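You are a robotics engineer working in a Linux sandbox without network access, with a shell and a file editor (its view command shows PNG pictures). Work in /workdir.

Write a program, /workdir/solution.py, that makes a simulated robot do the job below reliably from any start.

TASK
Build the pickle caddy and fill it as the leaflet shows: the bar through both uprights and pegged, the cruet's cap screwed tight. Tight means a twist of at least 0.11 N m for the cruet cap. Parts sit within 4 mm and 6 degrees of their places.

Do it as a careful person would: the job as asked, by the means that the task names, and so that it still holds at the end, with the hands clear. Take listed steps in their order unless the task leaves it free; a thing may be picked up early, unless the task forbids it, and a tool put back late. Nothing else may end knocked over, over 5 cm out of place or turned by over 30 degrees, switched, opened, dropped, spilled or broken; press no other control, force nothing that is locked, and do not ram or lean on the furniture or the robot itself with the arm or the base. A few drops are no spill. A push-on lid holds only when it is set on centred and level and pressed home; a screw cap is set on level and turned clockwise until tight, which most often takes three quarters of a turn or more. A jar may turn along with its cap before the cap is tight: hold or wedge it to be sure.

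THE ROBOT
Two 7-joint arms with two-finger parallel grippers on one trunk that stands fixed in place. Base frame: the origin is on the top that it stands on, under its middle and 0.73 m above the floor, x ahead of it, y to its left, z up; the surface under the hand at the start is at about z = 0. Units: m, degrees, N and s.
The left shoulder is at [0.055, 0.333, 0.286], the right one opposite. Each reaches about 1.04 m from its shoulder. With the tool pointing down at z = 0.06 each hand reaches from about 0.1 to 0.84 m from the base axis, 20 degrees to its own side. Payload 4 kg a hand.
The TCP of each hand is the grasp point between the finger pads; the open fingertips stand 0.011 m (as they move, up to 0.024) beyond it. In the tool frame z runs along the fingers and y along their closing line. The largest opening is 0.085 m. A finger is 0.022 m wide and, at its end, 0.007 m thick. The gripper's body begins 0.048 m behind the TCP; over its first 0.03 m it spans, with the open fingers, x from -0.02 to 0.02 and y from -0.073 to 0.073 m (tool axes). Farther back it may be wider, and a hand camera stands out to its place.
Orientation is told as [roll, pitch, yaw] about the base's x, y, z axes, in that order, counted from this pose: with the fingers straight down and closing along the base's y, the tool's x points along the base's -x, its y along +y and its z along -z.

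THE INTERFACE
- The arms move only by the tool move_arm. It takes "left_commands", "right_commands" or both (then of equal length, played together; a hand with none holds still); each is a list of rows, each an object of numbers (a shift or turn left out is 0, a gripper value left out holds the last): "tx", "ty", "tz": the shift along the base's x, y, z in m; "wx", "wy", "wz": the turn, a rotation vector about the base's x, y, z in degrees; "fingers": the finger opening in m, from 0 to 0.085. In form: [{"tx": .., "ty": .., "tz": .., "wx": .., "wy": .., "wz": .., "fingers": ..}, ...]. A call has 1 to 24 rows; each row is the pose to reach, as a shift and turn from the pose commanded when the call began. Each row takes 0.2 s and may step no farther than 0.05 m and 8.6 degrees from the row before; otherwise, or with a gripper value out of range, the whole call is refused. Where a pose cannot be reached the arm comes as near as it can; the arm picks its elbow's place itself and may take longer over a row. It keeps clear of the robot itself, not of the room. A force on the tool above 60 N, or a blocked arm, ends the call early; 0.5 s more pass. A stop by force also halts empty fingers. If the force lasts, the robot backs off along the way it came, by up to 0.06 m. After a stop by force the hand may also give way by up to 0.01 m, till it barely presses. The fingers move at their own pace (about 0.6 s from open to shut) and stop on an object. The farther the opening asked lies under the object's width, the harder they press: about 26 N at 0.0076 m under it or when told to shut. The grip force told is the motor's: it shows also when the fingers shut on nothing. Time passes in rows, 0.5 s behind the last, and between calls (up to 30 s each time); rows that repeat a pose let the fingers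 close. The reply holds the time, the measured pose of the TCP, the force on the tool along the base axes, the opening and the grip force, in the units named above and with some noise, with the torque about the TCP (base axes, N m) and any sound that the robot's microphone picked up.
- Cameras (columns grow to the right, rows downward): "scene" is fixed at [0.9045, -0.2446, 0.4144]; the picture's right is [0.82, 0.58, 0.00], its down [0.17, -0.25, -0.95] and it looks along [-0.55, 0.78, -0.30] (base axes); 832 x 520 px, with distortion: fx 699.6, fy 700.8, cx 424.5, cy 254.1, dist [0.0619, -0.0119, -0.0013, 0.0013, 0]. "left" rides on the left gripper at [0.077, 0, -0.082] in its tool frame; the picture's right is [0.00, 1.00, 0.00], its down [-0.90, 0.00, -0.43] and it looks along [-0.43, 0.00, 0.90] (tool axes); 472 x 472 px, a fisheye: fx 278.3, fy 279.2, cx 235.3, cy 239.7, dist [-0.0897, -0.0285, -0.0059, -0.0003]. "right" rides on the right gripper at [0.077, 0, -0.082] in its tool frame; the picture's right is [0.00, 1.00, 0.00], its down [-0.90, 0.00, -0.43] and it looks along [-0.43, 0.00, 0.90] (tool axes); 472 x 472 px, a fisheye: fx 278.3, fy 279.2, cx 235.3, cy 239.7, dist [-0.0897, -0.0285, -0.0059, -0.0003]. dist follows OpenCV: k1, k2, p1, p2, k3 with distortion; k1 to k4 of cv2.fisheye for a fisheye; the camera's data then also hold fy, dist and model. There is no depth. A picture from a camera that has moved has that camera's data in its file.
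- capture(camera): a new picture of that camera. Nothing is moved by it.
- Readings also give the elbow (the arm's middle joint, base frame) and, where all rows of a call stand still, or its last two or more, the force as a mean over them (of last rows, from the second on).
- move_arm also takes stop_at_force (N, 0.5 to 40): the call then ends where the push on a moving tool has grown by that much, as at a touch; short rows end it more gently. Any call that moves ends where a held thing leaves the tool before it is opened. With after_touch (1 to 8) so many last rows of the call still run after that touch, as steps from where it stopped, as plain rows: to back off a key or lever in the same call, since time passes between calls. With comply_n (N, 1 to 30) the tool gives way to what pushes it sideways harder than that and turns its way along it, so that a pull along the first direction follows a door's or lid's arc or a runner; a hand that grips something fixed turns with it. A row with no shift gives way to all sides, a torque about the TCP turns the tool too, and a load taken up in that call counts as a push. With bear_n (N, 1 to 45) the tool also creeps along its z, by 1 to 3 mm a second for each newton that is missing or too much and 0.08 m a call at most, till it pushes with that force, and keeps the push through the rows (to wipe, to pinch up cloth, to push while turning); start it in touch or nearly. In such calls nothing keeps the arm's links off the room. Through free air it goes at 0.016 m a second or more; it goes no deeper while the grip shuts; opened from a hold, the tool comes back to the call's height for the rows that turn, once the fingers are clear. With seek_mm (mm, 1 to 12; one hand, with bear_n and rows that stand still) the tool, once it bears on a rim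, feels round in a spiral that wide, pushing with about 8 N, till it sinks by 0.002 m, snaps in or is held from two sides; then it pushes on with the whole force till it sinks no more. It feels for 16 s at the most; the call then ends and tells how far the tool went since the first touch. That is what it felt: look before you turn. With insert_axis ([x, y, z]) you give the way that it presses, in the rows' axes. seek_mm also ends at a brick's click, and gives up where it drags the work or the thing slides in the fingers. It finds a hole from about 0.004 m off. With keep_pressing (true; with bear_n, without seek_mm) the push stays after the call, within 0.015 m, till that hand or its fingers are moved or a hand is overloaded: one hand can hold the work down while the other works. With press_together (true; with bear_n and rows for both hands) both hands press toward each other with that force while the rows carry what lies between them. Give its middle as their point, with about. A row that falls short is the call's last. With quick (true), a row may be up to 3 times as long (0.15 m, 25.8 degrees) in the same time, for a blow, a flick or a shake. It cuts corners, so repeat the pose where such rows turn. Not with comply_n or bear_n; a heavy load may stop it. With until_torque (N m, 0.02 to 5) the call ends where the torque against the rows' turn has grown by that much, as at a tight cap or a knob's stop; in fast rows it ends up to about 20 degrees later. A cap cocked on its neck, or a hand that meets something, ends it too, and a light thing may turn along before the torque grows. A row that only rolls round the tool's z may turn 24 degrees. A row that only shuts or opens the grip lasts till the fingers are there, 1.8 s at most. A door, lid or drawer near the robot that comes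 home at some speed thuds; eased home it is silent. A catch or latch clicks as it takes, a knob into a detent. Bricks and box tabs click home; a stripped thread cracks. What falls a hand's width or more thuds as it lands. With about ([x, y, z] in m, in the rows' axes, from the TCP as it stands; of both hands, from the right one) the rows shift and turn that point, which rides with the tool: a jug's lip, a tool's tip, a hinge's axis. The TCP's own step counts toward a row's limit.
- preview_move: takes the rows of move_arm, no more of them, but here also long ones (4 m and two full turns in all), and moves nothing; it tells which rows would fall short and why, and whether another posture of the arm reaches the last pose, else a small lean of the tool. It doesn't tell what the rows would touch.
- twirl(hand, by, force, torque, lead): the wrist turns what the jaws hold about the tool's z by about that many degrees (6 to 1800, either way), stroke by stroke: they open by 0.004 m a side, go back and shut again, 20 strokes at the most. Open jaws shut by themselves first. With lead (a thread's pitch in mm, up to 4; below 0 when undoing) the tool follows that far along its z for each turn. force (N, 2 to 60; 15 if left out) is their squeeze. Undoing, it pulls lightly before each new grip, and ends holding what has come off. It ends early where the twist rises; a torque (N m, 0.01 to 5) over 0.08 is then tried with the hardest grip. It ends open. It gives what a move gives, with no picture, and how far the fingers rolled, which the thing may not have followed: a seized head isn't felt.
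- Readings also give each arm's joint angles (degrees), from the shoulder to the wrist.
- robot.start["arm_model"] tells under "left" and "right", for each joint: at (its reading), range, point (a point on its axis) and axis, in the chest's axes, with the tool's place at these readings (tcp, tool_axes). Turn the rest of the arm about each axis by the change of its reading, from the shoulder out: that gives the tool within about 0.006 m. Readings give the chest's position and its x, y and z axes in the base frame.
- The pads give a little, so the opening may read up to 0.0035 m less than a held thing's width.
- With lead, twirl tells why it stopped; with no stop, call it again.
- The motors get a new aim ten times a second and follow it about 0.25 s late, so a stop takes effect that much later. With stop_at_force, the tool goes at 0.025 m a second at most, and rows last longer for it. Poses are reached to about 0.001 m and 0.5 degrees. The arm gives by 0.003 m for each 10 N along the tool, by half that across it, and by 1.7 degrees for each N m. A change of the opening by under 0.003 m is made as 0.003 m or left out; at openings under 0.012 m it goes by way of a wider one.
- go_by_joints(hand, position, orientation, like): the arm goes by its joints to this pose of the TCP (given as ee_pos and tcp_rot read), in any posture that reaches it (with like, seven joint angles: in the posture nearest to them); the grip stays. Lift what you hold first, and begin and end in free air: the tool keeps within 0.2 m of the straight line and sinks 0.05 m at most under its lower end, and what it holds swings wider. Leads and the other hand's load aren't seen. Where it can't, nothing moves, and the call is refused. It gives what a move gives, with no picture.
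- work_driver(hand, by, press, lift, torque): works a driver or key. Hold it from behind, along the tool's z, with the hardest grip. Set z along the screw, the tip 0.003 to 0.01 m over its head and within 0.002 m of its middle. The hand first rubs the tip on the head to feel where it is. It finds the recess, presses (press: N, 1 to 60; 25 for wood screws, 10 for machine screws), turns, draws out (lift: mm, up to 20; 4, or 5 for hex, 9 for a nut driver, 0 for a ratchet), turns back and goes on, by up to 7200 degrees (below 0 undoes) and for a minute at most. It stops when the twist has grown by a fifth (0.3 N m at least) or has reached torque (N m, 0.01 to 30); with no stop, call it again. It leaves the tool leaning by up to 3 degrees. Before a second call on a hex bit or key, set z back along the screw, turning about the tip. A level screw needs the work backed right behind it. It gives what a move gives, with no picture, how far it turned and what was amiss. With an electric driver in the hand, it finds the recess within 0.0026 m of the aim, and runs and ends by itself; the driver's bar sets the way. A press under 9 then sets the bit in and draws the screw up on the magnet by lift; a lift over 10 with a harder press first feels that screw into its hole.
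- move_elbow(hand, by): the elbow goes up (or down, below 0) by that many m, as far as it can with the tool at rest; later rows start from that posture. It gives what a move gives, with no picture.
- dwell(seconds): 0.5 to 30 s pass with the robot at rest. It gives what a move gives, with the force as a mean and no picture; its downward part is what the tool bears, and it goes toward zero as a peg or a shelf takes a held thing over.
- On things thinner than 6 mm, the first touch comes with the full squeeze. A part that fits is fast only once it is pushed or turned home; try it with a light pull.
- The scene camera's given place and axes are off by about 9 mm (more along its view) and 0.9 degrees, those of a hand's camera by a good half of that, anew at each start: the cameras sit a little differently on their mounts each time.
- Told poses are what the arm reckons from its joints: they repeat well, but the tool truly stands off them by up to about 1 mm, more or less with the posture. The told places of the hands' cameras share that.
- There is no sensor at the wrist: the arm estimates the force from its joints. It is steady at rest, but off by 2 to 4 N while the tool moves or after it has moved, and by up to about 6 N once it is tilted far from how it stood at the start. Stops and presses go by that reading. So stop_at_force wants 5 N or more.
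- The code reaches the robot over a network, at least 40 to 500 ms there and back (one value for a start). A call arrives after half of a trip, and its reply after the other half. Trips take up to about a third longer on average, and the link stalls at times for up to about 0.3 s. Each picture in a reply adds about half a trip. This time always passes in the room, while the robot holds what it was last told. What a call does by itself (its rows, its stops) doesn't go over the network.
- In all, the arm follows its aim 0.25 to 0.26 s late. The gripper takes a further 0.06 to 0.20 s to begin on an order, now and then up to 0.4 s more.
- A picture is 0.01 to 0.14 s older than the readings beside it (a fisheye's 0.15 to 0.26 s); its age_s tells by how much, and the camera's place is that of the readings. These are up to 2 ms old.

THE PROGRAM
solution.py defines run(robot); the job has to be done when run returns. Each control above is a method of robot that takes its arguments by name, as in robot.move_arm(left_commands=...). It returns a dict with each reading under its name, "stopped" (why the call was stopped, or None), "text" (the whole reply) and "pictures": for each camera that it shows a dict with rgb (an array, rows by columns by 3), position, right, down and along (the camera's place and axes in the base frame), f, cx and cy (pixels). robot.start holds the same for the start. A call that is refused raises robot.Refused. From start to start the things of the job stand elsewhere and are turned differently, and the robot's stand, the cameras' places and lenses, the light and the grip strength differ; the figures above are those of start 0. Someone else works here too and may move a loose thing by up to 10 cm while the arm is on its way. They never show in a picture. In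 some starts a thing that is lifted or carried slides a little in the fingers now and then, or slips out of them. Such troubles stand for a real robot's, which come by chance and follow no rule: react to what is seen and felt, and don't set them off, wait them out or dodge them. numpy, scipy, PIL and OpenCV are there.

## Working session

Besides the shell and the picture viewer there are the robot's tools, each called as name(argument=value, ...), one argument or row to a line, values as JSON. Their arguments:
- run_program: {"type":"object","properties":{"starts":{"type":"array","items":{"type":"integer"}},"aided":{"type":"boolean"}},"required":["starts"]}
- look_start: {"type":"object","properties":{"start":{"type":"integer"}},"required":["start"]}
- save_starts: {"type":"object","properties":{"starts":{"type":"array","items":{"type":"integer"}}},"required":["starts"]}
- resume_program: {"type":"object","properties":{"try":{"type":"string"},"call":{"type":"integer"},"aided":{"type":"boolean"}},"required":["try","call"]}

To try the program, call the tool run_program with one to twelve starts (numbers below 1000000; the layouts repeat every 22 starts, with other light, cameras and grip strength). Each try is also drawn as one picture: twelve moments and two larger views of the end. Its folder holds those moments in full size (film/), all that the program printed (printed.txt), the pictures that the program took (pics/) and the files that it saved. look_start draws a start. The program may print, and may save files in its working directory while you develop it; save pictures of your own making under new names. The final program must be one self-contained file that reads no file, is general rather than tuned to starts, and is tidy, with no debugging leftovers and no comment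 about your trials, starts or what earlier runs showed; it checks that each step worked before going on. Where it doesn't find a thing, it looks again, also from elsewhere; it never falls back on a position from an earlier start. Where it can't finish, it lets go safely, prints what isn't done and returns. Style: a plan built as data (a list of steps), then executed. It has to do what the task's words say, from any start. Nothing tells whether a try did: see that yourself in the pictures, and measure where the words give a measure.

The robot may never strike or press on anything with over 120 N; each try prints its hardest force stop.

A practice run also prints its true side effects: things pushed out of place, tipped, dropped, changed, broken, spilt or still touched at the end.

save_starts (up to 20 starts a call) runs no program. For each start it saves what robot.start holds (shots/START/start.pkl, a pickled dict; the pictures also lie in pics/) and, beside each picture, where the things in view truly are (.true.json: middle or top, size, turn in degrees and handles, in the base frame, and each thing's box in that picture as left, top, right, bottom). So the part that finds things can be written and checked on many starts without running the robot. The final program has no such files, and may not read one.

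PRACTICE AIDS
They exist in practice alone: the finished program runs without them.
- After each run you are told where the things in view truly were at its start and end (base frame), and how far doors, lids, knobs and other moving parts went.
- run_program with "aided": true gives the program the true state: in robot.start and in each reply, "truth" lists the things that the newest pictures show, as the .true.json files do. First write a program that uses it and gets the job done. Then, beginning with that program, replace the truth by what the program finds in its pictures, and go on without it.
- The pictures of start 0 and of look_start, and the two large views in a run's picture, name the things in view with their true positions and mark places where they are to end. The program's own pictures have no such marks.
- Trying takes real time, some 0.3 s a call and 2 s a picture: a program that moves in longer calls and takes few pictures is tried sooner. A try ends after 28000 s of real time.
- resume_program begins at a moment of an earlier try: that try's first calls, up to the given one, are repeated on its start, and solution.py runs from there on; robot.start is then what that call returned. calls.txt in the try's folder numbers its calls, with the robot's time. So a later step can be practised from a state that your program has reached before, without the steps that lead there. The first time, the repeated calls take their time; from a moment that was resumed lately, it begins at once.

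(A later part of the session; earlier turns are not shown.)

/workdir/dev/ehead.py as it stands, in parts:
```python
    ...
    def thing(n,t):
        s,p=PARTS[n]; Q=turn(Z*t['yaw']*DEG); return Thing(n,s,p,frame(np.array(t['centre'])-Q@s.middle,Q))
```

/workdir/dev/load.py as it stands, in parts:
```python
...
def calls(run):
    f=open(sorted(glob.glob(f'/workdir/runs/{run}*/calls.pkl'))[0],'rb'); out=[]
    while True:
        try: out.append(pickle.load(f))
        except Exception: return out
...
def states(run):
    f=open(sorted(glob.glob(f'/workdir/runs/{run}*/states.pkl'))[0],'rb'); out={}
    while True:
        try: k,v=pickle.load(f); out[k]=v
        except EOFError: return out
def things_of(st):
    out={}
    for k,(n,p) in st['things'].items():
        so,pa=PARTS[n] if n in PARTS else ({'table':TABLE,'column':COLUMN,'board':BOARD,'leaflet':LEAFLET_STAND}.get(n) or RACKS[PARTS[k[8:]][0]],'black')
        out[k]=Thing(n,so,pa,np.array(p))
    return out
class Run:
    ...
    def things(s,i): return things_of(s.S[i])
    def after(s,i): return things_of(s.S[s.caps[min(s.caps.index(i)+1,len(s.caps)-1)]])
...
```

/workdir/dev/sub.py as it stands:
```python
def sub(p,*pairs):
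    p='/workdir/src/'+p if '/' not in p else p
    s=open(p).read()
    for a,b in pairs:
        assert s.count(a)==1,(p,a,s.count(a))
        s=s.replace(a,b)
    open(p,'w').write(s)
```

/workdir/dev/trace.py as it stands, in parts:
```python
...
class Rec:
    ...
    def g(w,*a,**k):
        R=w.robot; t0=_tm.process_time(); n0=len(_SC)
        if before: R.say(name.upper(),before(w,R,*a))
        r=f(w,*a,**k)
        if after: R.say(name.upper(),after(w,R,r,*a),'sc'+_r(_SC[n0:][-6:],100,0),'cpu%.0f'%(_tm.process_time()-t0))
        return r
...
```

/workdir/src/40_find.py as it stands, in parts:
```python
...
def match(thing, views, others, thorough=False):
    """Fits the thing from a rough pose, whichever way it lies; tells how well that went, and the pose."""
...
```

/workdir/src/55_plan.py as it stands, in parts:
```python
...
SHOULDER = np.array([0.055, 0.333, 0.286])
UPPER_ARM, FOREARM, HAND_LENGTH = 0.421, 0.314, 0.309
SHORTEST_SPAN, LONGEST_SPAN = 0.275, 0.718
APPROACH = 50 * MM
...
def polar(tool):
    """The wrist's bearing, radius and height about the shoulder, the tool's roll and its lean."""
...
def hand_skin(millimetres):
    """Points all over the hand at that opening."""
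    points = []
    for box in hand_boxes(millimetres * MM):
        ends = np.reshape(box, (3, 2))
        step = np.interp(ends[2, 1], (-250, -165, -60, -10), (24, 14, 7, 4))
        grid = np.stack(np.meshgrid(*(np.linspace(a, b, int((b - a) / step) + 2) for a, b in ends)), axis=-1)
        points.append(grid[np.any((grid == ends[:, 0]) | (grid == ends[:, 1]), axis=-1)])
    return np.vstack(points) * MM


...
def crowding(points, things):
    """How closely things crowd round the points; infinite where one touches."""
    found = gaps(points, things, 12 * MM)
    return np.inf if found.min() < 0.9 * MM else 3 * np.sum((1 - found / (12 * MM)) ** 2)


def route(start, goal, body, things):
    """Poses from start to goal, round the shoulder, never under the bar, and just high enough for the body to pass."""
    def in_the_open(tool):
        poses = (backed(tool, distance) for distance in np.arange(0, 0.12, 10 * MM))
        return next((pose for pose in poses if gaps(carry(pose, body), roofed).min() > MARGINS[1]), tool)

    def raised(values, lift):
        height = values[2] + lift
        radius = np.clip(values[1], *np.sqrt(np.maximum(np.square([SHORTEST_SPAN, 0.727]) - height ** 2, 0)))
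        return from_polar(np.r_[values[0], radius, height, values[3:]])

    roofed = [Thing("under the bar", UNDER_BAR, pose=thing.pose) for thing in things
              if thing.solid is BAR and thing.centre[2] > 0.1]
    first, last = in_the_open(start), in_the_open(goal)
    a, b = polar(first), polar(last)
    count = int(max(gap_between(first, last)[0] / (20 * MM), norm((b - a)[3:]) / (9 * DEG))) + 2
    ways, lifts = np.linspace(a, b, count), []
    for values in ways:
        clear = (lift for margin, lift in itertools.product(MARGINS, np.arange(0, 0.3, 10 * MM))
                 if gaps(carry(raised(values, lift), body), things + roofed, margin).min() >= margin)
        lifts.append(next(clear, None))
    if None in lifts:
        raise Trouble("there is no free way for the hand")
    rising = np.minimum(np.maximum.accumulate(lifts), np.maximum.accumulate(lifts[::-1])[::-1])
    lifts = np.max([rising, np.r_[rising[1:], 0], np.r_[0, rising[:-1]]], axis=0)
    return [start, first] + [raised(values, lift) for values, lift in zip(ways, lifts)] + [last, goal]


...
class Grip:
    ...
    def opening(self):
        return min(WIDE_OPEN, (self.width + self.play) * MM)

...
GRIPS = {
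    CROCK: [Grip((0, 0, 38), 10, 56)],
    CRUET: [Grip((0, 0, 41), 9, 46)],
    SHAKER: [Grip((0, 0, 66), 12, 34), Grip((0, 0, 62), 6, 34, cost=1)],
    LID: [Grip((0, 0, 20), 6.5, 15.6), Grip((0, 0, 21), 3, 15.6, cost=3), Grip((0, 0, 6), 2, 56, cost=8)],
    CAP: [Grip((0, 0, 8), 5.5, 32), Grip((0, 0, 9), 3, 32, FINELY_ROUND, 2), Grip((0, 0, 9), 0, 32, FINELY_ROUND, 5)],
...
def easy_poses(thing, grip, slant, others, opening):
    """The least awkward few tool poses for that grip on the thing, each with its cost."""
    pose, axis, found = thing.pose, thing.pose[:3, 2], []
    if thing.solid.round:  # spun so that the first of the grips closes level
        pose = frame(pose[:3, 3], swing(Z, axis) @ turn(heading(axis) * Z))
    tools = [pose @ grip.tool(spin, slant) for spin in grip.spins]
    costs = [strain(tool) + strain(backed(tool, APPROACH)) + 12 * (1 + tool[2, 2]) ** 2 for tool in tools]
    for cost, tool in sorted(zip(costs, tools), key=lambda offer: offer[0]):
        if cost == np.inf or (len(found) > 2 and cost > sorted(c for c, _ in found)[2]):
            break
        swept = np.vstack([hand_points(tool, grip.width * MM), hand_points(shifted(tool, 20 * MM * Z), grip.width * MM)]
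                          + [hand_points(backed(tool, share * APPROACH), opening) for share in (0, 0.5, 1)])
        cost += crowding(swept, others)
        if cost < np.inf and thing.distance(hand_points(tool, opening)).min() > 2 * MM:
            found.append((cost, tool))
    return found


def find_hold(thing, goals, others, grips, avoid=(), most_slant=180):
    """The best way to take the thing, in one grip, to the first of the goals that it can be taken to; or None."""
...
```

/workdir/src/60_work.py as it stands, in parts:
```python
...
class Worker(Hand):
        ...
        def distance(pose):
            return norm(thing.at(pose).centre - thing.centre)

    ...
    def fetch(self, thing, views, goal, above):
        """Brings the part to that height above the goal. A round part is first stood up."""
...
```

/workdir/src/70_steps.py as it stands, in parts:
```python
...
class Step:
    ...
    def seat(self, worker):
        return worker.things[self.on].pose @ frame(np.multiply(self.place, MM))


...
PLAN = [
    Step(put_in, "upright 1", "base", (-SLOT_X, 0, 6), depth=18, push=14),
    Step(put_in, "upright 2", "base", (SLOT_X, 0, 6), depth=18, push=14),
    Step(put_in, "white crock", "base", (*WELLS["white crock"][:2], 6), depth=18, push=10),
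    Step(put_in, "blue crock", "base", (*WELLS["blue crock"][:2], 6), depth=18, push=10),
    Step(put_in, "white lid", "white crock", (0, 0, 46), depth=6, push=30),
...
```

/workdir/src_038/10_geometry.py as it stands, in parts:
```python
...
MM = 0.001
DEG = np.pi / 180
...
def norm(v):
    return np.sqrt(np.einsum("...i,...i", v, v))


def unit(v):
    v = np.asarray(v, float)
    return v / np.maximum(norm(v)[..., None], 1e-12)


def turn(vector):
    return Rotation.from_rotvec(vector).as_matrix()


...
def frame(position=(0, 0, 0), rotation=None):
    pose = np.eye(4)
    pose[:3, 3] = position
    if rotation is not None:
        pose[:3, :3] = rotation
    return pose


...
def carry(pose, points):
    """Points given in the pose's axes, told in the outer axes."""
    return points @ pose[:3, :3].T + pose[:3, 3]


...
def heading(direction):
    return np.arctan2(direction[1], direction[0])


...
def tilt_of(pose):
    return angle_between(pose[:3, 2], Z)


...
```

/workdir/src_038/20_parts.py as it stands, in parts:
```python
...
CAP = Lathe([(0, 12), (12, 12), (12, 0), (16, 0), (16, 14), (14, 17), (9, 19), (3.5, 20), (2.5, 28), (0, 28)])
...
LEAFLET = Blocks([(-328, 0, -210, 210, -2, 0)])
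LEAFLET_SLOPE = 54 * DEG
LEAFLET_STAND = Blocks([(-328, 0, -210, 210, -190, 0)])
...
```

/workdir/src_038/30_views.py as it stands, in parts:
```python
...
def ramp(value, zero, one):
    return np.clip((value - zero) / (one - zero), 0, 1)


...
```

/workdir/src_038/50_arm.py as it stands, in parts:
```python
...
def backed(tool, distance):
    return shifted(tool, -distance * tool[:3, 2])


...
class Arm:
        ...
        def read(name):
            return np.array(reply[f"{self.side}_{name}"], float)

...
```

```bash
cd /workdir/dev; export OMP_NUM_THREADS=1 OPENBLAS_NUM_THREADS=1; cat > t52.py <<'EOF'
from load import *
import re
rows=[]
for d in sorted(glob.glob('/workdir/runs/0[34]*')+glob.glob('/workdir/runs/02[678]*')):
    try:
        f=open(d+'/calls.pkl','rb'); st=pickle.load(f)[2]
    except Exception: continue
    T=[x for x in st.get('truth') or [] if 'leaflet' in x['name']]
    if not T: continue
    t=T[0]; yaw=(t['yaw']-90)*DEG; R=turn(yaw*Z)
    foot=np.array(t['centre'])*(1,1,0)+R@(0.0965,0,0)
    pose=frame(foot,R@turn(LEAFLET_SLOPE*Y))
    for l in open(d+'/log.txt'):
        m=re.match(r'  #(\d+) (move|dwel) \d.*?t\d+ \(([^)]*)\) \(([^)]*)\) .*op\S+ \(([^)]*)\)(.*)',l)
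        if m:
            q=[float(x) for x in m.group(5).split()]
            k=1 if 'upper arm leant' in l else 2 if 'forearm' in l else 0
            rows.append((d[14:],int(m.group(1)),k,q,[float(x) for x in m.group(3).split()],[float(x) for x in m.group(4).split()],pose))
pickle.dump(rows,open('/tmp/lean.pkl','wb')); print(len(rows))
EOF
python3 t52.py; cat > t53.py <<'EOF'
from load import *
rows=pickle.load(open('/tmp/lean.pkl','rb'))
K=np.array([r[2] for r in rows]); Q=np.radians([r[3] for r in rows]); P=np.array([r[6] for r in rows])
az=-Q[:,0]; el=Q[:,1]
u=np.stack([np.sin(el)*np.cos(az),np.sin(el)*np.sin(az),np.cos(el)],1); l=np.stack([-np.sin(az),np.cos(az),0*az],1)
def dist(p):
    loc=np.einsum('kji,kj->ki',P[:,:3,:3],p-P[:,:3,3]); return LEAFLET.distance(loc)
for s in (0.04,0.07,0.1,0.13,0.16):
    for b in (-0.03,0,0.02,0.04,0.06):
        d=dist(SHOULDER+s*u+b*l)*1000; hit=d[K==1]; thr=np.percentile(hit,75)
        print(s,b,'hit pct',np.percentile(hit,(0,25,50,75,90)).round(0),'nonhit under',(d[K==0]<thr).sum())
EOF
python3 t53.py
```

```text
54021
0.04 -0.03 hit pct [ 78. 110. 110. 113. 119.] nonhit under 148
0.04 0 hit pct [81. 85. 85. 88. 93.] nonhit under 62
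0.04 0.02 hit pct [67. 68. 70. 76. 90.] nonhit under 84
0.04 0.04 hit pct [51. 52. 54. 59. 82.] nonhit under 30
0.04 0.06 hit pct [37. 38. 41. 43. 84.] nonhit under 4
0.07 -0.03 hit pct [ 71. 112. 113. 114. 123.] nonhit under 205
0.07 0 hit pct [66. 88. 88. 90. 99.] nonhit under 147
0.07 0.02 hit pct [57. 72. 72. 75. 86.] nonhit under 107
0.07 0.04 hit pct [56. 56. 57. 60. 98.] nonhit under 22
0.07 0.06 hit pct [43. 44. 45. 55. 93.] nonhit under 35
0.1 -0.03 hit pct [ 75. 121. 122. 124. 133.] nonhit under 275
0.1 0 hit pct [ 52.  98. 100. 101. 112.] nonhit under 241
0.1 0.02 hit pct [41. 84. 85. 88. 98.] nonhit under 211
0.1 0.04 hit pct [ 39.  69.  70.  74. 102.] nonhit under 124
0.1 0.06 hit pct [ 46.  56.  57.  61. 116.] nonhit under 58
0.13 -0.03 hit pct [ 72. 134. 136. 138. 149.] nonhit under 312
0.13 0 hit pct [ 50. 111. 113. 115. 129.] nonhit under 254
0.13 0.02 hit pct [ 41.  97.  98. 102. 115.] nonhit under 222
0.13 0.04 hit pct [ 39.  82.  83.  88. 115.] nonhit under 129
0.13 0.06 hit pct [ 47.  68.  70.  75. 128.] nonhit under 72
0.16 -0.03 hit pct [ 70. 147. 149. 151. 166.] nonhit under 305
0.16 0 hit pct [ 50. 124. 126. 128. 145.] nonhit under 236
0.16 0.02 hit pct [ 43. 110. 112. 116. 132.] nonhit under 209
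0.16 0.04 hit pct [ 45.  95.  97. 102. 134.] nonhit under 130
0.16 0.06 hit pct [ 54.  81.  82.  88. 144.] nonhit under 76
```

```bash
cd /workdir/dev; export OMP_NUM_THREADS=1 OPENBLAS_NUM_THREADS=1; cat >> t53.py <<'EOF'
print('----')
d=dist(SHOULDER+0.055*u+0.05*l)*1000
seen={}
for i in np.argsort(d):
    if d[i]>56 and K[i]!=1: continue
    key=(rows[i][0],K[i])
    seen.setdefault(key,[]).append(i)
for key,I in seen.items():
    i=I[0]; print(key,'L',int(key[0].split('start')[1])%22,'n',len(I),'d %.0f..%.0f'%(d[I].min(),d[I].max()),'#',rows[i][1],np.round(rows[i][3][:4]),np.round(rows[i][4]),'corner',np.round(carry(P[i],np.array((-328,-210,0))*MM)*1000))
EOF
python3 t53.py | sed -n '/----/,$p' | cut -c1-200
```

```text
----
('033_start85', np.int64(1)) L 19 n 21 d 44..83 # 757 [-68.  79. -72.  93.] [484. 383.  60.] corner [ -1. 410. 265.]
('033_start82', np.int64(0)) L 16 n 13 d 44..55 # 725 [-74.  74.  26.  39.] [291. 838.  74.] corner [  4. 416. 265.]
('026_start5', np.int64(1)) L 5 n 5 d 45..86 # 143 [-70.  77.  20.  18.] [ 376. 1028.   55.] corner [ -2. 414. 265.]
('040_start115', np.int64(1)) L 5 n 3 d 48..48 # 142 [-70.  74.   9.  25.] [ 377. 1027.   55.] corner [ -2. 414. 265.]
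('031_start71', np.int64(1)) L 5 n 3 d 49..49 # 141 [-68.  74.  10.  24.] [ 377. 1028.   54.] corner [ -2. 414. 265.]
('040_start115', np.int64(0)) L 5 n 3 d 49..51 # 140 [-70.  72.  10.  24.] [ 366. 1024.   93.] corner [ -2. 414. 265.]
('031_start71', np.int64(0)) L 5 n 3 d 50..51 # 140 [-69.  71.  11.  24.] [ 367. 1025.   94.] corner [ -2. 414. 265.]
('026_start5', np.int64(0)) L 5 n 2 d 53..53 # 139 [-66.  70.  25.  27.] [ 364. 1022.  103.] corner [ -2. 414. 265.]
('027_start30', np.int64(0)) L 8 n 5 d 53..55 # 354 [-81.  66. -27.  47.] [261. 967.  50.] corner [  5. 421. 265.]
('033_start85', np.int64(0)) L 19 n 9 d 53..56 # 153 [-61.  72.  11.  34.] [ 397. 1063.   47.] corner [ -1. 410. 265.]
('030_start63', np.int64(0)) L 19 n 4 d 53..55 # 122 [-68.  65.  14.  48.] [ 344. 1032.   54.] corner [ -1. 410. 265.]
('027_start27', np.int64(1)) L 5 n 4 d 54..96 # 309 [-59.  77.  65.  25.] [ 376. 1027.   78.] corner [ -2. 414. 265.]
('033_start86', np.int64(0)) L 20 n 3 d 54..55 # 123 [-67.  68.  -1.  44.] [ 448. 1026.   56.] corner [  0. 419. 265.]
('027_start27', np.int64(0)) L 5 n 3 d 55..55 # 306 [-59.  75.  63.  26.] [ 370. 1024.   94.] corner [ -2. 414. 265.]
('031_start74', np.int64(0)) L 8 n 2 d 55..55 # 193 [-72.  63.   3.  49.] [261. 967.  50.] corner [  5. 421. 265.]
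('028_start42', np.int64(0)) L 20 n 2 d 55..55 # 138 [-64.  68.  12.  43.] [ 448. 1027.   54.] corner [  0. 419. 265.]
('032_start41', np.int64(0)) L 19 n 2 d 56..56 # 47 [-61.  68.  -1.  34.] [484. 938.  75.] corner [ -1. 410. 265.]
('038_start96', np.int64(0)) L 8 n 2 d 56..56 # 191 [-65.  64.  22.  49.] [261. 966.  50.] corner [  5. 421. 265.]
('033_start78', np.int64(1)) L 12 n 3 d 69..72 # 290 [-101.   82.  -54.  135.] [357. 364.  38.] corner [ -1. 440. 265.]
('027_start30', np.int64(1)) L 8 n 3 d 103..106 # 92 [-133.   57.  -61.  123.] [230. 666.  83.] corner [  5. 421. 265.]
```

```bash
cd /workdir/dev; export OMP_NUM_THREADS=1 OPENBLAS_NUM_THREADS=1; cat > t54.py <<'EOF'
exec(open('t53.py').read().split('for s in (0.04')[0])
TC=np.array([r[4] for r in rows])*MM; RR=Rotation.from_euler('xyz',[r[5] for r in rows],degrees=True).as_matrix()
W=TC+HAND_LENGTH*RR[:,:,2]
d=dist(W)*1000
seen={}
for i in np.argsort(d):
    if d[i]>105 and K[i]!=2: continue
    seen.setdefault((rows[i][0],int(K[i])),[]).append(i)
for key,I in seen.items():
    i=I[0]; print(key,'L',int(key[0].split('start')[1])%22,'n',len(I),'d %.0f..%.0f'%(d[I].min(),d[I].max()),'#',rows[i][1],np.round(rows[i][3]).astype(int),np.round(W[i]*1000))
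EOF
python3 t54.py | cut -c1-200
```

```text
('040_start117', 0) L 7 n 7 d 67..102 # 639 [-124   62  -48  102   -9   31  102] [ 21. 795. 283.]
('040_start117', 2) L 7 n 4 d 67..80 # 636 [-124   60  -48  101   -9   33  102] [ 15. 796. 292.]
('033_start83', 0) L 17 n 5 d 70..92 # 649 [-75  52  22  99 -72  69 -32] [ 68. 818. 284.]
('033_start83', 2) L 17 n 4 d 73..79 # 646 [-75  51  23  98 -70  70 -34] [ 64. 823. 293.]
('033_start77', 2) L 11 n 4 d 74..83 # 762 [-122   64  -49   94   -1   44  103] [ 23. 832. 282.]
('027_start30', 2) L 8 n 10 d 75..83 # 81 [-127   54  -53  123    8   19   86] [ 54. 685. 313.]
('027_start30', 1) L 8 n 3 d 75..84 # 92 [-133   57  -61  123   22   24   72] [ 40. 683. 326.]
('027_start30', 0) L 8 n 13 d 76..96 # 68 [-125   48  -46  122  -12   25  105] [ 40. 690. 326.]
('033_start77', 0) L 11 n 4 d 80..95 # 764 [-119   67  -48   96   -1   39  103] [ 51. 824. 259.]
('040_start110', 0) L 0 n 9 d 81..95 # 856 [-118   48  -41  134   23   -6   50] [ 69. 627. 298.]
('040_start110', 2) L 0 n 2 d 81..81 # 855 [-118   48  -41  134   23   -6   50] [ 69. 627. 298.]
('033_start80', 0) L 14 n 12 d 84..102 # 699 [-103   44  -21  120  -46   26  133] [ 76. 707. 301.]
('040_start113', 0) L 3 n 6 d 85..104 # 839 [-80  55  21  90 -57  78 -28] [ 39. 859. 286.]
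('028_start56', 0) L 12 n 3 d 85..100 # 202 [-80  59  25  74 -58  68  33] [ 33. 923. 311.]
('030_start56', 0) L 12 n 4 d 86..104 # 173 [-82  59  23  73 -56  68   9] [ 30. 927. 309.]
('031_start56', 0) L 12 n 3 d 86..101 # 197 [-86  58  13  73 -48  62  50] [ 35. 924. 311.]
('033_start78', 0) L 12 n 4 d 88..104 # 173 [-92  58   3  72 -39  60  62] [ 31. 928. 311.]
('040_start100', 0) L 12 n 4 d 88..105 # 173 [-85  57  14  73 -49  62  46] [ 37. 924. 313.]
('027_start34', 0) L 12 n 4 d 89..104 # 502 [-50  57  47 125 -63  89  13] [112. 685. 261.]
('039_start65', 0) L 21 n 5 d 99..105 # 84 [-99  57 -24  86 -35  48 118] [104. 869. 292.]
('027_start28', 0) L 6 n 3 d 102..104 # 372 [-105   56  -34   92  -11   29   98] [102. 839. 302.]
('040_start116', 0) L 6 n 1 d 102..102 # 453 [-118   78  -49   63  -11   58  107] [-37. 945. 228.]
('038_start94', 0) L 6 n 1 d 103..103 # 463 [-118   78  -48   63  -12   58  107] [-37. 946. 227.]
('040_start115', 0) L 5 n 1 d 105..105 # 638 [-88  43 -10 136 -72  39 175] [110. 616. 285.]
('033_start78', 2) L 12 n 1 d 106..106 # 286 [-111   80  -60  134   25   24   80] [161. 603. 223.]
('027_start31', 2) L 9 n 3 d 149..153 # 835 [-112   87  -78  136  -59  -30  151] [175. 587. 265.]
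```

```bash
cd /workdir; rm -rf src_040; cp -r src src_040; cat dev/sub.py; sed -n 1,140p src/10_geometry.py
```

```text
def sub(p,*pairs):
    p='/workdir/src/'+p if '/' not in p else p
    s=open(p).read()
    for a,b in pairs:
        assert s.count(a)==1,(p,a,s.count(a))
        s=s.replace(a,b)
    open(p,'w').write(s)
"""Builds the pickle caddy with the left arm and fills it as its leaflet shows.

The parts are found by fitting their known shapes to pictures of the hand camera. The job is
the list PLAN at the end of this file; each step is planned, carried out and checked in turn.
Lengths are in metres and angles in radians, but for tables that say otherwise.
"""
import functools
import itertools
from dataclasses import dataclass, field, replace

import cv2
import numpy as np
from scipy.spatial.transform import Rotation

MM = 0.001
DEG = np.pi / 180
X, Y, Z = np.eye(3)


class Trouble(Exception):
    """An attempt at a step did not work out."""


# ---------------------------------------------------------------- geometry

def norm(v):
    return np.sqrt(np.einsum("...i,...i", v, v))


def unit(v):
    v = np.asarray(v, float)
    return v / np.maximum(norm(v)[..., None], 1e-12)


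def turn(vector):
    return Rotation.from_rotvec(vector).as_matrix()


def turn_vector(rotation):
    return Rotation.from_matrix(rotation).as_rotvec()


def swing(a, b):
    """The smallest rotation that takes direction a to direction b."""
    axis = np.cross(a, b)
    if norm(axis) < 1e-9:
        axis = np.cross(a, X if abs(a[0]) < 0.9 else Y)
    return turn(unit(axis) * angle_between(a, b))


def angle_between(a, b):
    return np.arctan2(norm(np.cross(a, b)), np.dot(a, b))


def wrap(angle):
    return (angle + np.pi) % (2 * np.pi) - np.pi


def frame(position=(0, 0, 0), rotation=None):
    pose = np.eye(4)
    pose[:3, 3] = position
    if rotation is not None:
        pose[:3, :3] = rotation
    return pose


def inverse(pose):
    return frame(-pose[:3, 3] @ pose[:3, :3], pose[:3, :3].T)


def carry(pose, points):
    """Points given in the pose's axes, told in the outer axes."""
    return points @ pose[:3, :3].T + pose[:3, 3]


def local(pose, points):
    """Points given in the outer axes, told in the pose's axes."""
    return (points - pose[:3, 3]) @ pose[:3, :3]


def shifted(pose, shift):
    return frame(pose[:3, 3] + shift, pose[:3, :3])


def turned(pose, rotation, about):
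    return frame(about + rotation @ (pose[:3, 3] - about), rotation @ pose[:3, :3])


def heading(direction):
    return np.arctan2(direction[1], direction[0])


def level(angle):
    return np.array([np.cos(angle), np.sin(angle), 0.0])


def tilt_of(pose):
    return angle_between(pose[:3, 2], Z)


def spread(low, high, step):
    """Evenly spaced middles of the pieces into which low..high is cut."""
    count = max(1, int(np.ceil((high - low) / step)))
    return low + (np.arange(count) + 0.5) * (high - low) / count


# ---------------------------------------------------------------- solids

class Solid:
    """A shape with a bounding box (low, high), a signed distance, skin points and edges."""
    low = high = skin = None
    round = False

    @property
    def middle(self):
        return (self.low + self.high) / 2

    @property
    def radius(self):
        return norm(self.high - self.low) / 2

    def cuts(self, starts, directions, near, far, depth=0.15 * MM):
        """Which rays pass through the solid between the distances near and far."""
        slopes = np.where(np.abs(directions) < 1e-9, 1e-9, directions)
        a, b = (self.low + depth - starts) / slopes, (self.high - depth - starts) / slopes
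        enter = np.maximum(np.minimum(a, b).max(axis=1), near)
        leave = np.minimum(np.maximum(a, b).min(axis=1), far)
        hit = leave > enter
        if hit.any():
            steps = enter[hit, None] + (leave - enter)[hit, None] * spread(0, 1, 1 / 24)
            points = starts[hit, None] + steps[..., None] * directions[hit, None]
            hit[hit] = self.distance(points).min(axis=1) < -depth
        return hit


class Lathe(Solid):
    """A solid of revolution about z; its profile (radius, height in mm) runs from foot to top."""
    round = True
    CELL, BORDER = 0.25 * MM, 10 * MM
```

```bash
cd /workdir/dev; export OMP_NUM_THREADS=1 OPENBLAS_NUM_THREADS=1; python3 - <<'EOF'
from sub import sub
sub('55_plan.py',
('''UPPER_ARM, FOREARM, HAND_LENGTH = 0.421, 0.314, 0.309
''','''UPPER_ARM, FOREARM, HAND_LENGTH, WRIST_RADIUS = 0.421, 0.314, 0.309, 0.082
'''),
('''    """Points all over the hand at that opening."""
    points = []
''','''    """Points all over the hand at that opening, and round the wrist."""
    points = [(WRIST_RADIUS * Rotation.random(150, 0).apply(Z) - HAND_LENGTH * Z) / MM]
'''),
('''def route(start, goal, body, things):''','''def shoulder_crowding(tool, things):
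    """How closely the leaflet crowds the shoulder's housing, which sinks as the arm stretches."""
    wrist = backed(tool, HAND_LENGTH)[:3, 3] - SHOULDER
    rise = np.arccos((wrist @ wrist + UPPER_ARM ** 2 - FOREARM ** 2) / (2 * norm(wrist) * UPPER_ARM))
    aside = unit(np.cross(Z, wrist))
    housing = SHOULDER + 55 * MM * unit(turn(-rise * aside) @ wrist) + 50 * MM * aside
    return sum(8 * ramp(thing.distance(housing), 60 * MM, 48 * MM) for thing in things if thing.solid is LEAFLET_STAND)


def route(start, goal, body, things):'''),
('''        cost += crowding(swept, others)
''','''        cost += crowding(swept, others) + shoulder_crowding(tool, others)
'''))
EOF
cat > t55.py <<'EOF'
# re-plan every natural take of the given runs with the current code and compare with what was done
from load import *
import re
for run in sys.argv[1:]:
    R=Run(run); L=open(glob.glob('/workdir/runs/%s*/log.txt'%run)[0]).read().split('\n'); cap=None; out=[]
    for i,l in enumerate(L):
        m=re.match(r'  #(\d+) capt',l)
        if m: cap=int(m.group(1))
        m=re.match(r'TAKE (.*) cost(\S+) grip\[.*\] tilt(\d+) roll(\S+)>',l)
        if m and L[i-1].startswith('LOCATE') and m.group(1)!='bar':
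            T=R.after(cap); name=m.group(1); t=T[name]; step=[s for s in PLAN if s.part==name][0]
            class W: things=T
            if tilt_of(t.pose)>2*DEG: continue
            others=[o for o in T.values() if o is not t]; goal=step.seat(W); g=GRIPS[t.solid]
            h=find_hold(t,[goal],others,g[:1],(),0 if t.solid is CAP else 20) if t.solid.round else find_hold(t,[goal],others,g)
            new='None' if not h else 'cost%.1f tilt%.0f roll%.0f sh%.1f span%.0f'%(h.cost,180-tilt_of(h.take)/DEG,polar(h.take)[3]/DEG,shoulder_crowding(h.take,others),norm(polar(h.take)[1:3])*1000)
            if not h or abs(h.cost-float(m.group(2)))>0.25: out.append('%s: cost%s tilt%s roll%s -> %s'%(name,m.group(2),m.group(3),m.group(4),new))
    print(run,out)
EOF
python3 t55.py 040_start115 038_start93 031_start71 038_start96 030_start63 028_start42 033_start85 033_start86 033_start82
```

```text
040_start115 []
038_start93 []
031_start71 []
038_start96 ['upright 1: cost0.7 tilt0 roll-36 -> cost2.2 tilt10 roll-39 sh0.0 span634', 'blue lid: cost0.4 tilt0 roll3 -> cost8.0 tilt0 roll3 sh7.6 span670', 'peg 1: cost7.4 tilt15 roll-37 -> cost12.1 tilt32 roll-43 sh1.1 span610']
030_start63 ['blue lid: cost0.4 tilt0 roll-17 -> cost2.5 tilt0 roll-36 sh2.1 span645', 'cruet: cost1.7 tilt10 roll57 -> cost2.3 tilt10 roll65 sh0.0 span318']
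028_start42 ['cruet: cost2.1 tilt10 roll76 -> cost1.2 tilt0 roll9 sh0.0 span318']
033_start85 ['blue crock: cost4.4 tilt20 roll-3 -> cost8.3 tilt20 roll-21 sh3.9 span709', 'blue lid: cost0.4 tilt0 roll-19 -> cost1.6 tilt0 roll-34 sh1.3 span644']
033_start86 []
033_start82 ['blue lid: cost0.3 tilt0 roll9 -> cost2.5 tilt0 roll9 sh2.2 span645', 'peg 2: cost6.6 tilt10 roll63 -> cost6.9 tilt10 roll-34 sh0.0 span694']
```

```bash
cd /workdir; grep -v "^  #" runs/040_start115/log.txt | sed -n '/==== STEP white crock/,/==== DONE blue crock/p' | cut -c1-150; grep "  leaflet" runs/038_start96/log.txt; grep "#19[0-3] " runs/038_start96/log.txt | cut -c1-200; grep -v "^  #" runs/038_start93/log.txt | grep "TAKE.*crock cost"; grep -A8 "TAKE blue crock cost" runs/038_start93/log.txt | cut -c1-200
```

```text
==== STEP white crock call 86 t173
FIND_STRAYS set()
LOCATE 0.87 white crock (541.4 469.6 32.9) T17.2 err(0.4 -1.4 -0.1) trueT18 sc(87 42 87 52 29 31) cpu1
SET_RIGHT white crock
TAKE white crock cost0.0 grip[0, 0, 38] tilt17 roll-1>-1
TAKE white crock (541.2 469.4 32.6) T17.8 err(0.2 -1.6 -0.4) trueT18 sc(82 82) cpu0
SEE_LOAD True slide-0.0 white crock (336.6 488.2 62.5) T0.7 err(-0.4 -1.8 0.5) trueT0 inhand(-0.6 0.5 48.7)(0.3 0.2 -57.3) sc(84) cpu0
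LOCATE 0.80 white crock (337.1 488.4 38.0) T0.0 err(-0.9 -1.6 -0.0) trueT0 sc(86 80 32 26) cpu0
TAKE white crock cost1.6 grip[0, 0, 38] tilt10 roll16>10
TAKE white crock (337.2 488.3 38.0) T0.0 err(-0.8 -1.7 -0.0) trueT0 sc(76 76) cpu0
SEE_BASE base (430.4 685.1 24.0) T0.0 err(0.4 -0.9 0.0) trueT0 yawerr-0.5 sc(89) cpu0
SEE_LOAD True slide-0.0 white crock (463.6 645.9 83.9) T0.6 err(0.6 -2.1 -0.1) trueT1 inhand(6.7 1.0 47.8)(-9.7 -0.2 -56.5) sc(64) cpu0
INSERT height -0.2 sc(89 64) cpu0
SEE_BASE base (430.3 685.1 24.0) T0.0 err(0.3 -1.9 0.0) trueT0 yawerr-0.5 sc(89) cpu0
IS_SEATED True white crock (463.0 647.0 44.0) T0.0 err(0.0 -2.0 0.0) trueT0 sc(85) cpu0
==== DONE white crock t250
==== STEP blue crock call 130 t250
FIND_STRAYS set()
LOCATE 0.84 blue crock (379.5 1022.2 34.2) T24.4 err(0.5 -1.8 0.2) trueT25 sc(84 17 53 34 18 25) cpu1
SET_RIGHT blue crock
TAKE blue crock cost8.8 grip[0, 0, 38] tilt16 roll7>104
TAKE blue crock (379.5 1022.2 34.2) T24.6 err(0.5 -1.8 0.2) trueT25 sc(85 79) cpu0
SEE_LOAD True slide-0.0 blue crock (336.3 488.4 61.8) T0.3 err(-0.7 -0.6 -0.2) trueT1 inhand(-20.4 0.2 42.2)(30.6 -0.0 -48.5) sc(72) cpu0
LOCATE 0.66 blue crock (338.2 488.7 38.0) T0.0 err(0.2 -1.3 0.0) trueT0 sc(71 66 23 21) cpu0
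TAKE blue crock cost1.4 grip[0, 0, 38] tilt0 roll-11>-45
TAKE blue crock (338.1 488.5 38.0) T0.0 err(0.1 -1.5 0.0) trueT0 sc(54 58) cpu0
SEE_BASE base (430.6 685.5 24.0) T0.0 err(0.6 -1.5 0.0) trueT0 yawerr-0.5 sc(74) cpu0
SEE_LOAD True slide-0.0 blue crock (467.7 718.0 83.7) T0.3 err(0.7 -2.0 -0.3) trueT0 inhand(-0.8 0.9 47.3)(0.1 0.0 -57.3) sc(45 17 13 10 10 14) cpu0
INSERT height -0.2 sc(45 17 13 10 10 14) cpu0
SEE_BASE base (430.6 685.6 24.0) T0.0 err(0.6 -1.4 0.0) trueT0 yawerr-0.5 sc(84) cpu0
IS_SEATED True blue crock (467.7 719.4 44.0) T0.0 err(0.7 -1.6 0.0) trueT0 sc(78) cpu0
==== DONE blue crock t336
    leaflet (37.8 622.1 76.8) T54.0
  #190 move 1  t324 (261.5 965.7 90.5) (-0.1 0.0 -116.6) F(-0.7 -1.1 0.4) T(0.23 -0.14 0.01) op33.2 (-65 61 22 47 -20 74 18) 
  #191 move 9 stop_a=8 t327 (260.9 966.2 49.6) (-0.1 -0.1 -116.5) F(-1.1 -2.4 -0.3) T(0.32 -0.23 0.10) op33.2 (-65 64 22 49 -21 70 19) 
  #192 move 1  t329 (260.8 966.3 50.0) (-0.1 0.0 -116.5) F(-1.1 -2.6 -0.2) T(0.34 -0.23 0.10) op15.6 (-65 64 22 49 -21 70 19) 
  #193 move 5  t330 (261.2 965.9 73.7) (-0.1 0.0 -116.5) F(-2.1 -1.7 -2.7) T(0.23 -0.30 -0.01) op15.6 (-65 62 22 48 -20 72 18) 
TAKE white crock cost0.0 grip[0, 0, 38] tilt17 roll-1>-1
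TAKE white crock cost1.6 grip[0, 0, 38] tilt10 roll12>8
TAKE blue crock cost9.8 grip[0, 0, 38] tilt20 roll-29>-104
TAKE blue crock cost1.1 grip[0, 0, 38] tilt0 roll-8>-42
TAKE blue crock cost9.8 grip[0, 0, 38] tilt20 roll-29>-104
  #138 move 3  t228 (377.9 1007.0 101.0) (-0.1 20.3 -90.3) F(-0.7 0.8 1.6) T(-0.21 0.08 -0.29) op73.9 (-51 60 27 53 -17 52 -20) 
  #139 dwel 0 second=0.5 t229 (377.5 1006.6 99.9) (-0.1 20.3 -90.3) F(-0.2 1.1 1.7) T(-0.28 0.08 -0.14) op73.9 (-51 60 27 54 -17 52 -20) 
  #140 capt
  #141 move 2  t231 (383.7 1012.0 93.3) (-4.2 20.5 -82.3) F(-0.2 0.1 0.1) T(0.15 0.15 -0.08) op73.9 (-48 66 33 43 -16 62 -33) 
  #142 move 9 stop_a=8 t234 (380.2 1024.3 54.3) (-4.7 20.3 -82.5) F(-1.6 -0.6 1.2) T(0.09 -0.14 -0.16) op73.9 (-50 70 32 40 -16 60 -34) 
  #143 move 1  t236 (380.2 1024.3 54.5) (-4.7 20.4 -82.5) F(-1.7 -0.9 1.4) T(0.14 -0.08 -0.19) op56.0 (-50 70 32 40 -16 60 -34) 
TAKE blue crock (378.1 1023.0 34.4) T24.8 err(-0.9 -1.0 0.4) trueT25 sc(77 72) cpu0
  #144 move 4  t238 (380.7 1024.3 77.9) (-4.7 20.4 -82.5) F(-1.9 -1.1 -2.1) T(0.31 -0.09 -0.36) op56.0 (-50 69 32 38 -16 63 -34) 
--
TAKE blue crock cost1.1 grip[0, 0, 38] tilt0 roll-8>-42
  #159 move 4  t268 (336.6 489.9 109.6) (0.5 -0.4 -143.3) F(-1.6 0.6 0.8) T(-0.06 -0.21 -0.16) op74.5 (-14 21 21 126 -14 35 8) 
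  #160 dwel 0 second=0.5 t269 (336.7 490.1 110.0) (0.5 -0.3 -143.5) F(-1.5 0.5 0.9) T(-0.04 -0.20 -0.17) op74.5 (-14 21 21 126 -14 35 8) 
  #161 capt
  #162 move 1  t270 (335.8 489.3 100.0) (-0.2 0.1 -141.3) F(-0.8 0.7 0.8) T(-0.10 -0.06 -0.28) op74.5 (-13 22 21 128 -14 32 6) 
  #163 move 9 stop_a=8 t272 (337.4 489.5 59.4) (-0.2 0.1 -141.3) F(-1.1 0.8 0.3) T(-0.11 0.01 -0.17) op74.5 (-17 28 17 130 -19 24 10) 
  #164 move 1  t274 (337.6 489.7 59.6) (-0.2 0.1 -141.3) F(-0.3 1.0 1.1) T(-0.10 0.04 -0.15) op55.7 (-17 28 17 130 -19 24 10) 
TAKE blue crock (336.7 489.6 38.0) T0.0 err(-0.3 -0.4 -0.0) trueT0 sc(55 63) cpu0
  #165 move 5  t275 (337.2 489.6 83.9) (-0.2 0.2 -141.2) F(-0.2 1.3 -2.5) T(-0.20 -0.05 -0.17) op55.7 (-15 24 20 128 -16 29 8) 
```

```bash
cd /workdir/dev; export OMP_NUM_THREADS=1 OPENBLAS_NUM_THREADS=1; cat > t56.py <<'EOF'
exec(open('t53.py').read().split('for s in (0.04')[0])
TC=np.array([r[4] for r in rows])*MM; RR=Rotation.from_euler('xyz',[r[5] for r in rows],degrees=True).as_matrix()
W=TC+HAND_LENGTH*RR[:,:,2]-SHOULDER
rise=np.arccos(np.clip((norm(W)**2+UPPER_ARM**2-FOREARM**2)/(2*norm(W)*UPPER_ARM),-1,1)); aside=unit(np.cross(Z,W))
U=unit(Rotation.from_rotvec(-rise[:,None]*aside).apply(W))
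d=dist(SHOULDER+0.055*U+0.05*aside)*1000
est={}
seen={}
for i in np.argsort(d):
    if d[i]>56: break
    seen.setdefault((rows[i][0],int(K[i])),[]).append(i)
for key,I in seen.items():
    i=I[0]; 
    try:
        S=states(key[0]); L=things_of(S[max(k for k in S if isinstance(k,int))])['leaflet']; de=L.distance(SHOULDER+0.055*U[i]+0.05*aside[i])*1000
    except Exception: de=0
    print(key,'L',int(key[0].split('start')[1])%22,'n',len(I),'d %.0f est %.0f'%(d[i],de),'#',rows[i][1],np.round(rows[i][3][:4]).astype(int),'model q1 %.0f q2 %.0f'%(heading(W[i])/DEG,np.arccos(U[i,2])/DEG))
EOF
python3 t56.py | cut -c1-200
```

```text
('026_start5', 1) L 5 n 4 d 44 est 46 # 142 [-70  77  20  19] model q1 73 q2 77
('033_start82', 0) L 16 n 18 d 45 est 45 # 724 [-74  74  26  38] model q1 80 q2 73
('040_start115', 1) L 5 n 3 d 47 est 49 # 141 [-70  74   9  24] model q1 71 q2 74
('031_start71', 1) L 5 n 3 d 48 est 49 # 142 [-68  74  10  24] model q1 70 q2 74
('027_start27', 1) L 5 n 3 d 49 est 53 # 308 [-58  78  65  27] model q1 69 q2 73
('040_start115', 0) L 5 n 3 d 49 est 51 # 140 [-70  72  10  24] model q1 71 q2 71
('031_start71', 0) L 5 n 3 d 50 est 51 # 140 [-69  71  11  24] model q1 70 q2 71
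('027_start27', 0) L 5 n 3 d 50 est 54 # 306 [-59  75  63  26] model q1 69 q2 71
('026_start5', 0) L 5 n 2 d 51 est 52 # 138 [-66  70  25  27] model q1 70 q2 69
('030_start63', 0) L 19 n 6 d 52 est 52 # 123 [-68  65  15  48] model q1 72 q2 65
('033_start85', 0) L 19 n 10 d 52 est 54 # 153 [-61  72  11  34] model q1 63 q2 72
('028_start42', 0) L 20 n 5 d 53 est 57 # 137 [-64  68  12  43] model q1 67 q2 68
('030_start41', 0) L 19 n 3 d 54 est 56 # 120 [-60  66  20  45] model q1 66 q2 65
('028_start41', 0) L 19 n 3 d 54 est 55 # 121 [-60  66  21  45] model q1 66 q2 66
('026_start19', 0) L 19 n 4 d 54 est 56 # 127 [-59  67  22  44] model q1 65 q2 66
('033_start86', 0) L 20 n 4 d 54 est 55 # 123 [-67  68  -1  44] model q1 67 q2 67
('027_start30', 0) L 8 n 2 d 55 est 58 # 354 [-81  66 -27  47] model q1 72 q2 63
('031_start74', 0) L 8 n 2 d 55 est 59 # 192 [-72  63   3  48] model q1 72 q2 63
('038_start96', 0) L 8 n 2 d 55 est 48 # 191 [-65  64  22  49] model q1 72 q2 63
('030_start64', 0) L 20 n 3 d 56 est 59 # 121 [-60  67  16  46] model q1 65 q2 67
```

```bash
cd /workdir/dev; export OMP_NUM_THREADS=1 OPENBLAS_NUM_THREADS=1; python3 - <<'EOF'
from sub import sub
sub('55_plan.py',('8 * ramp(thing.distance(housing), 60 * MM, 48 * MM)','3 * ramp(thing.distance(housing), 55 * MM, 50 * MM)'))
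EOF
cat > t57.py <<'EOF'
# re-run set_right's choice at each SET_RIGHT of the given runs
from load import *
import re
class Fake(Worker):
    def __init__(s,T): s.things=T; s.failed_takes=[]; s.seats={}
    def take(s,t,h,v): s.out='cost%.1f tilt%.0f roll%.0f>%.0f sh%.1f wrist%.0f'%(h.cost,180-tilt_of(h.take)/DEG,polar(h.take)[3]/DEG,polar(h.leave)[3]/DEG,shoulder_crowding(h.take,s.others(t)),s.things['leaflet'].distance(backed(h.take,HAND_LENGTH)[:3,3])*1000); raise StopIteration
    def get_help(s,*a): s.out='help'; raise StopIteration
for run in sys.argv[1:]:
    R=Run(run); L=open(glob.glob('/workdir/runs/%s*/log.txt'%run)[0]).read().split('\n'); cap=None
    for i,l in enumerate(L):
        if l.startswith('DROP'): break
        m=re.match(r'  #(\d+) capt',l)
        if m: cap=int(m.group(1))
        m=re.match(r'SET_RIGHT (.*)',l)
        if m and m.group(1)!='bar':
            T=R.things(cap); name=m.group(1); T[name].pose=R.after(cap)[name].pose; w=Fake(T); step=[s for s in PLAN if s.part==name][0]
            try: w.fetch(T[name],[],step.seat(w),0.03)
            except StopIteration: pass
            print(run,L[i+1][:70],'->',w.out)
EOF
python3 t57.py 040_start115 031_start71 038_start93 040_start100 038_start94 040_start116 038_start88 038_start89 038_start98 039_start65 | cut -c1-170;  python3 t55.py 038_start96 030_start63 033_start85 033_start82
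```

```text
040_start115 TAKE white crock cost0.0 grip[0, 0, 38] tilt17 roll-1>-1 -> cost0.0 tilt17 roll-1>-1 sh0.0 wrist570
040_start115 TAKE blue crock cost8.8 grip[0, 0, 38] tilt16 roll7>104 -> cost9.7 tilt21 roll-30>-104 sh0.0 wrist368
040_start115 TAKE white lid cost5.0 grip[0, 0, 21] tilt15 roll-1>-7 -> cost5.0 tilt15 roll-1>-7 sh0.0 wrist351
040_start115 TAKE cap cost7.2 grip[0, 0, 9] tilt15 roll1>1 -> cost7.2 tilt15 roll1>1 sh0.0 wrist301
031_start71 TAKE white crock cost0.0 grip[0, 0, 38] tilt17 roll-1>-1 -> cost0.0 tilt17 roll-1>-1 sh0.0 wrist571
031_start71 TAKE blue crock cost8.8 grip[0, 0, 38] tilt16 roll7>105 -> cost9.8 tilt21 roll-29>-104 sh0.0 wrist369
031_start71 TAKE white lid cost5.0 grip[0, 0, 21] tilt15 roll-3>-6 -> cost5.0 tilt15 roll-3>-6 sh0.0 wrist350
031_start71 TAKE cap cost7.2 grip[0, 0, 9] tilt15 roll2>1 -> cost7.2 tilt15 roll2>1 sh0.0 wrist301
038_start93 TAKE white crock cost0.0 grip[0, 0, 38] tilt17 roll-1>-1 -> cost0.0 tilt17 roll-1>-1 sh0.0 wrist569
038_start93 TAKE blue crock cost9.8 grip[0, 0, 38] tilt20 roll-29>-104 -> cost9.8 tilt20 roll-29>-104 sh0.0 wrist368
038_start93 TAKE white lid cost5.0 grip[0, 0, 21] tilt15 roll2>5 -> cost5.0 tilt15 roll2>5 sh0.0 wrist352
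038_start93 TAKE cap cost7.2 grip[0, 0, 9] tilt15 roll1>1 -> cost7.2 tilt15 roll1>1 sh0.0 wrist300
040_start100 TAKE blue lid cost0.2 grip[0, 0, 20] tilt29 roll15>9 -> cost0.2 tilt29 roll-15>-21 sh0.0 wrist89
040_start100 TAKE cruet cost10.6 grip[0, 0, 41] tilt45 roll49>116 -> cost10.6 tilt45 roll49>116 sh0.0 wrist603
040_start100 GET_HELP False cap (153.2 344.3 11.5) T130.9 err(0.2 0.3 -0.5) trueT13 -> help
038_start94 TAKE white lid cost0.1 grip[0, 0, 20] tilt18 roll8>1 -> cost0.1 tilt18 roll8>1 sh0.0 wrist399
038_start94 TAKE blue lid cost0.0 grip[0, 0, 20] tilt16 roll-5>-3 -> cost0.0 tilt16 roll-5>-3 sh0.0 wrist163
038_start94 TAKE cap cost18.2 grip[0, 0, 9] tilt27 roll12>-80 -> cost18.2 tilt27 roll12>-80 sh0.0 wrist287
038_start94 TAKE shaker cost24.0 grip[0, 0, 66] tilt30 roll-34>-119 -> cost24.0 tilt30 roll-34>-119 sh0.0 wrist357
038_start94 TAKE shaker cost9.9 grip[0, 0, 62] tilt58 roll99>86 -> cost10.3 tilt58 roll99>86 sh0.0 wrist89
040_start116 TAKE white lid cost0.1 grip[0, 0, 20] tilt18 roll-5>1 -> cost0.1 tilt18 roll-5>1 sh0.0 wrist387
040_start116 TAKE blue lid cost0.0 grip[0, 0, 20] tilt16 roll-6>-3 -> cost0.0 tilt16 roll-6>-3 sh0.0 wrist153
040_start116 TAKE cap cost17.5 grip[0, 0, 9] tilt23 roll8>-83 -> cost17.5 tilt23 roll8>-83 sh0.0 wrist298
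040_start116 TAKE shaker cost24.1 grip[0, 0, 66] tilt30 roll-34>-119 -> cost29.3 tilt30 roll-34>-119 sh3.0 wrist341
040_start116 TAKE shaker cost9.9 grip[0, 0, 62] tilt58 roll98>86 -> cost10.9 tilt58 roll98>86 sh0.0 wrist86
038_start88 TAKE white lid cost4.4 grip[0, 0, 21] tilt10 roll2>-0 -> cost4.4 tilt10 roll2>-0 sh0.0 wrist359
038_start88 TAKE cruet cost10.3 grip[0, 0, 41] tilt45 roll57>115 -> cost10.3 tilt45 roll57>115 sh0.0 wrist577
038_start88 TAKE cap cost7.3 grip[0, 0, 9] tilt15 roll1>1 -> cost7.3 tilt15 roll1>1 sh0.0 wrist317
038_start89 TAKE white lid cost0.3 grip[0, 0, 20] tilt26 roll-9>-2 -> cost0.3 tilt26 roll-9>-2 sh0.0 wrist482
038_start89 TAKE cruet cost10.8 grip[0, 0, 41] tilt45 roll42>117 -> cost10.8 tilt45 roll42>117 sh0.0 wrist477
038_start89 TAKE cruet cost11.6 grip[0, 0, 41] tilt51 roll44>117 -> cost11.6 tilt51 roll44>117 sh0.0 wrist463
038_start89 TAKE cap cost6.0 grip[0, 0, 9] tilt10 roll11>12 -> cost6.0 tilt10 roll11>12 sh0.0 wrist280
038_start89 TAKE shaker cost21.1 grip[0, 0, 62] tilt30 roll-12>-117 -> cost21.1 tilt30 roll-12>-117 sh0.0 wrist267
038_start89 TAKE shaker cost10.1 grip[0, 0, 62] tilt58 roll102>89 -> cost10.1 tilt58 roll102>89 sh0.0 wrist113
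038_start98 TAKE white crock cost0.1 grip[0, 0, 38] tilt25 roll9>6 -> cost0.1 tilt25 roll9>6 sh0.0 wrist590
038_start98 TAKE blue crock cost1.2 grip[0, 0, 38] tilt12 roll10>4 -> cost1.2 tilt12 roll10>4 sh0.0 wrist548
038_start98 TAKE white lid cost4.3 grip[0, 0, 21] tilt10 roll-0>5 -> cost4.3 tilt10 roll-0>5 sh0.0 wrist347
038_start98 TAKE cap cost5.9 grip[0, 0, 9] tilt10 roll2>1 -> cost5.9 tilt10 roll2>1 sh0.0 wrist293
038_start98 TAKE shaker cost20.4 grip[0, 0, 62] tilt30 roll-28>-127 -> cost20.4 tilt30 roll-28>-127 sh0.0 wrist350
038_start98 TAKE shaker cost13.8 grip[0, 0, 62] tilt33 roll83>68 -> cost13.8 tilt33 roll83>68 sh0.0 wrist120
038_start96 ['blue lid: cost0.4 tilt0 roll3 -> cost3.4 tilt0 roll3 sh3.0 span670', 'peg 1: cost7.4 tilt15 roll-37 -> cost8.8 tilt20 roll-39 sh0.6 span660']
030_start63 ['cruet: cost1.7 tilt10 roll57 -> cost2.3 tilt10 roll65 sh0.0 span318']
033_start85 ['blue crock: cost4.4 tilt20 roll-3 -> cost4.9 tilt20 roll-21 sh0.5 span709']
033_start82 ['peg 2: cost6.6 tilt10 roll63 -> cost6.9 tilt10 roll-34 sh0.0 span694']
```

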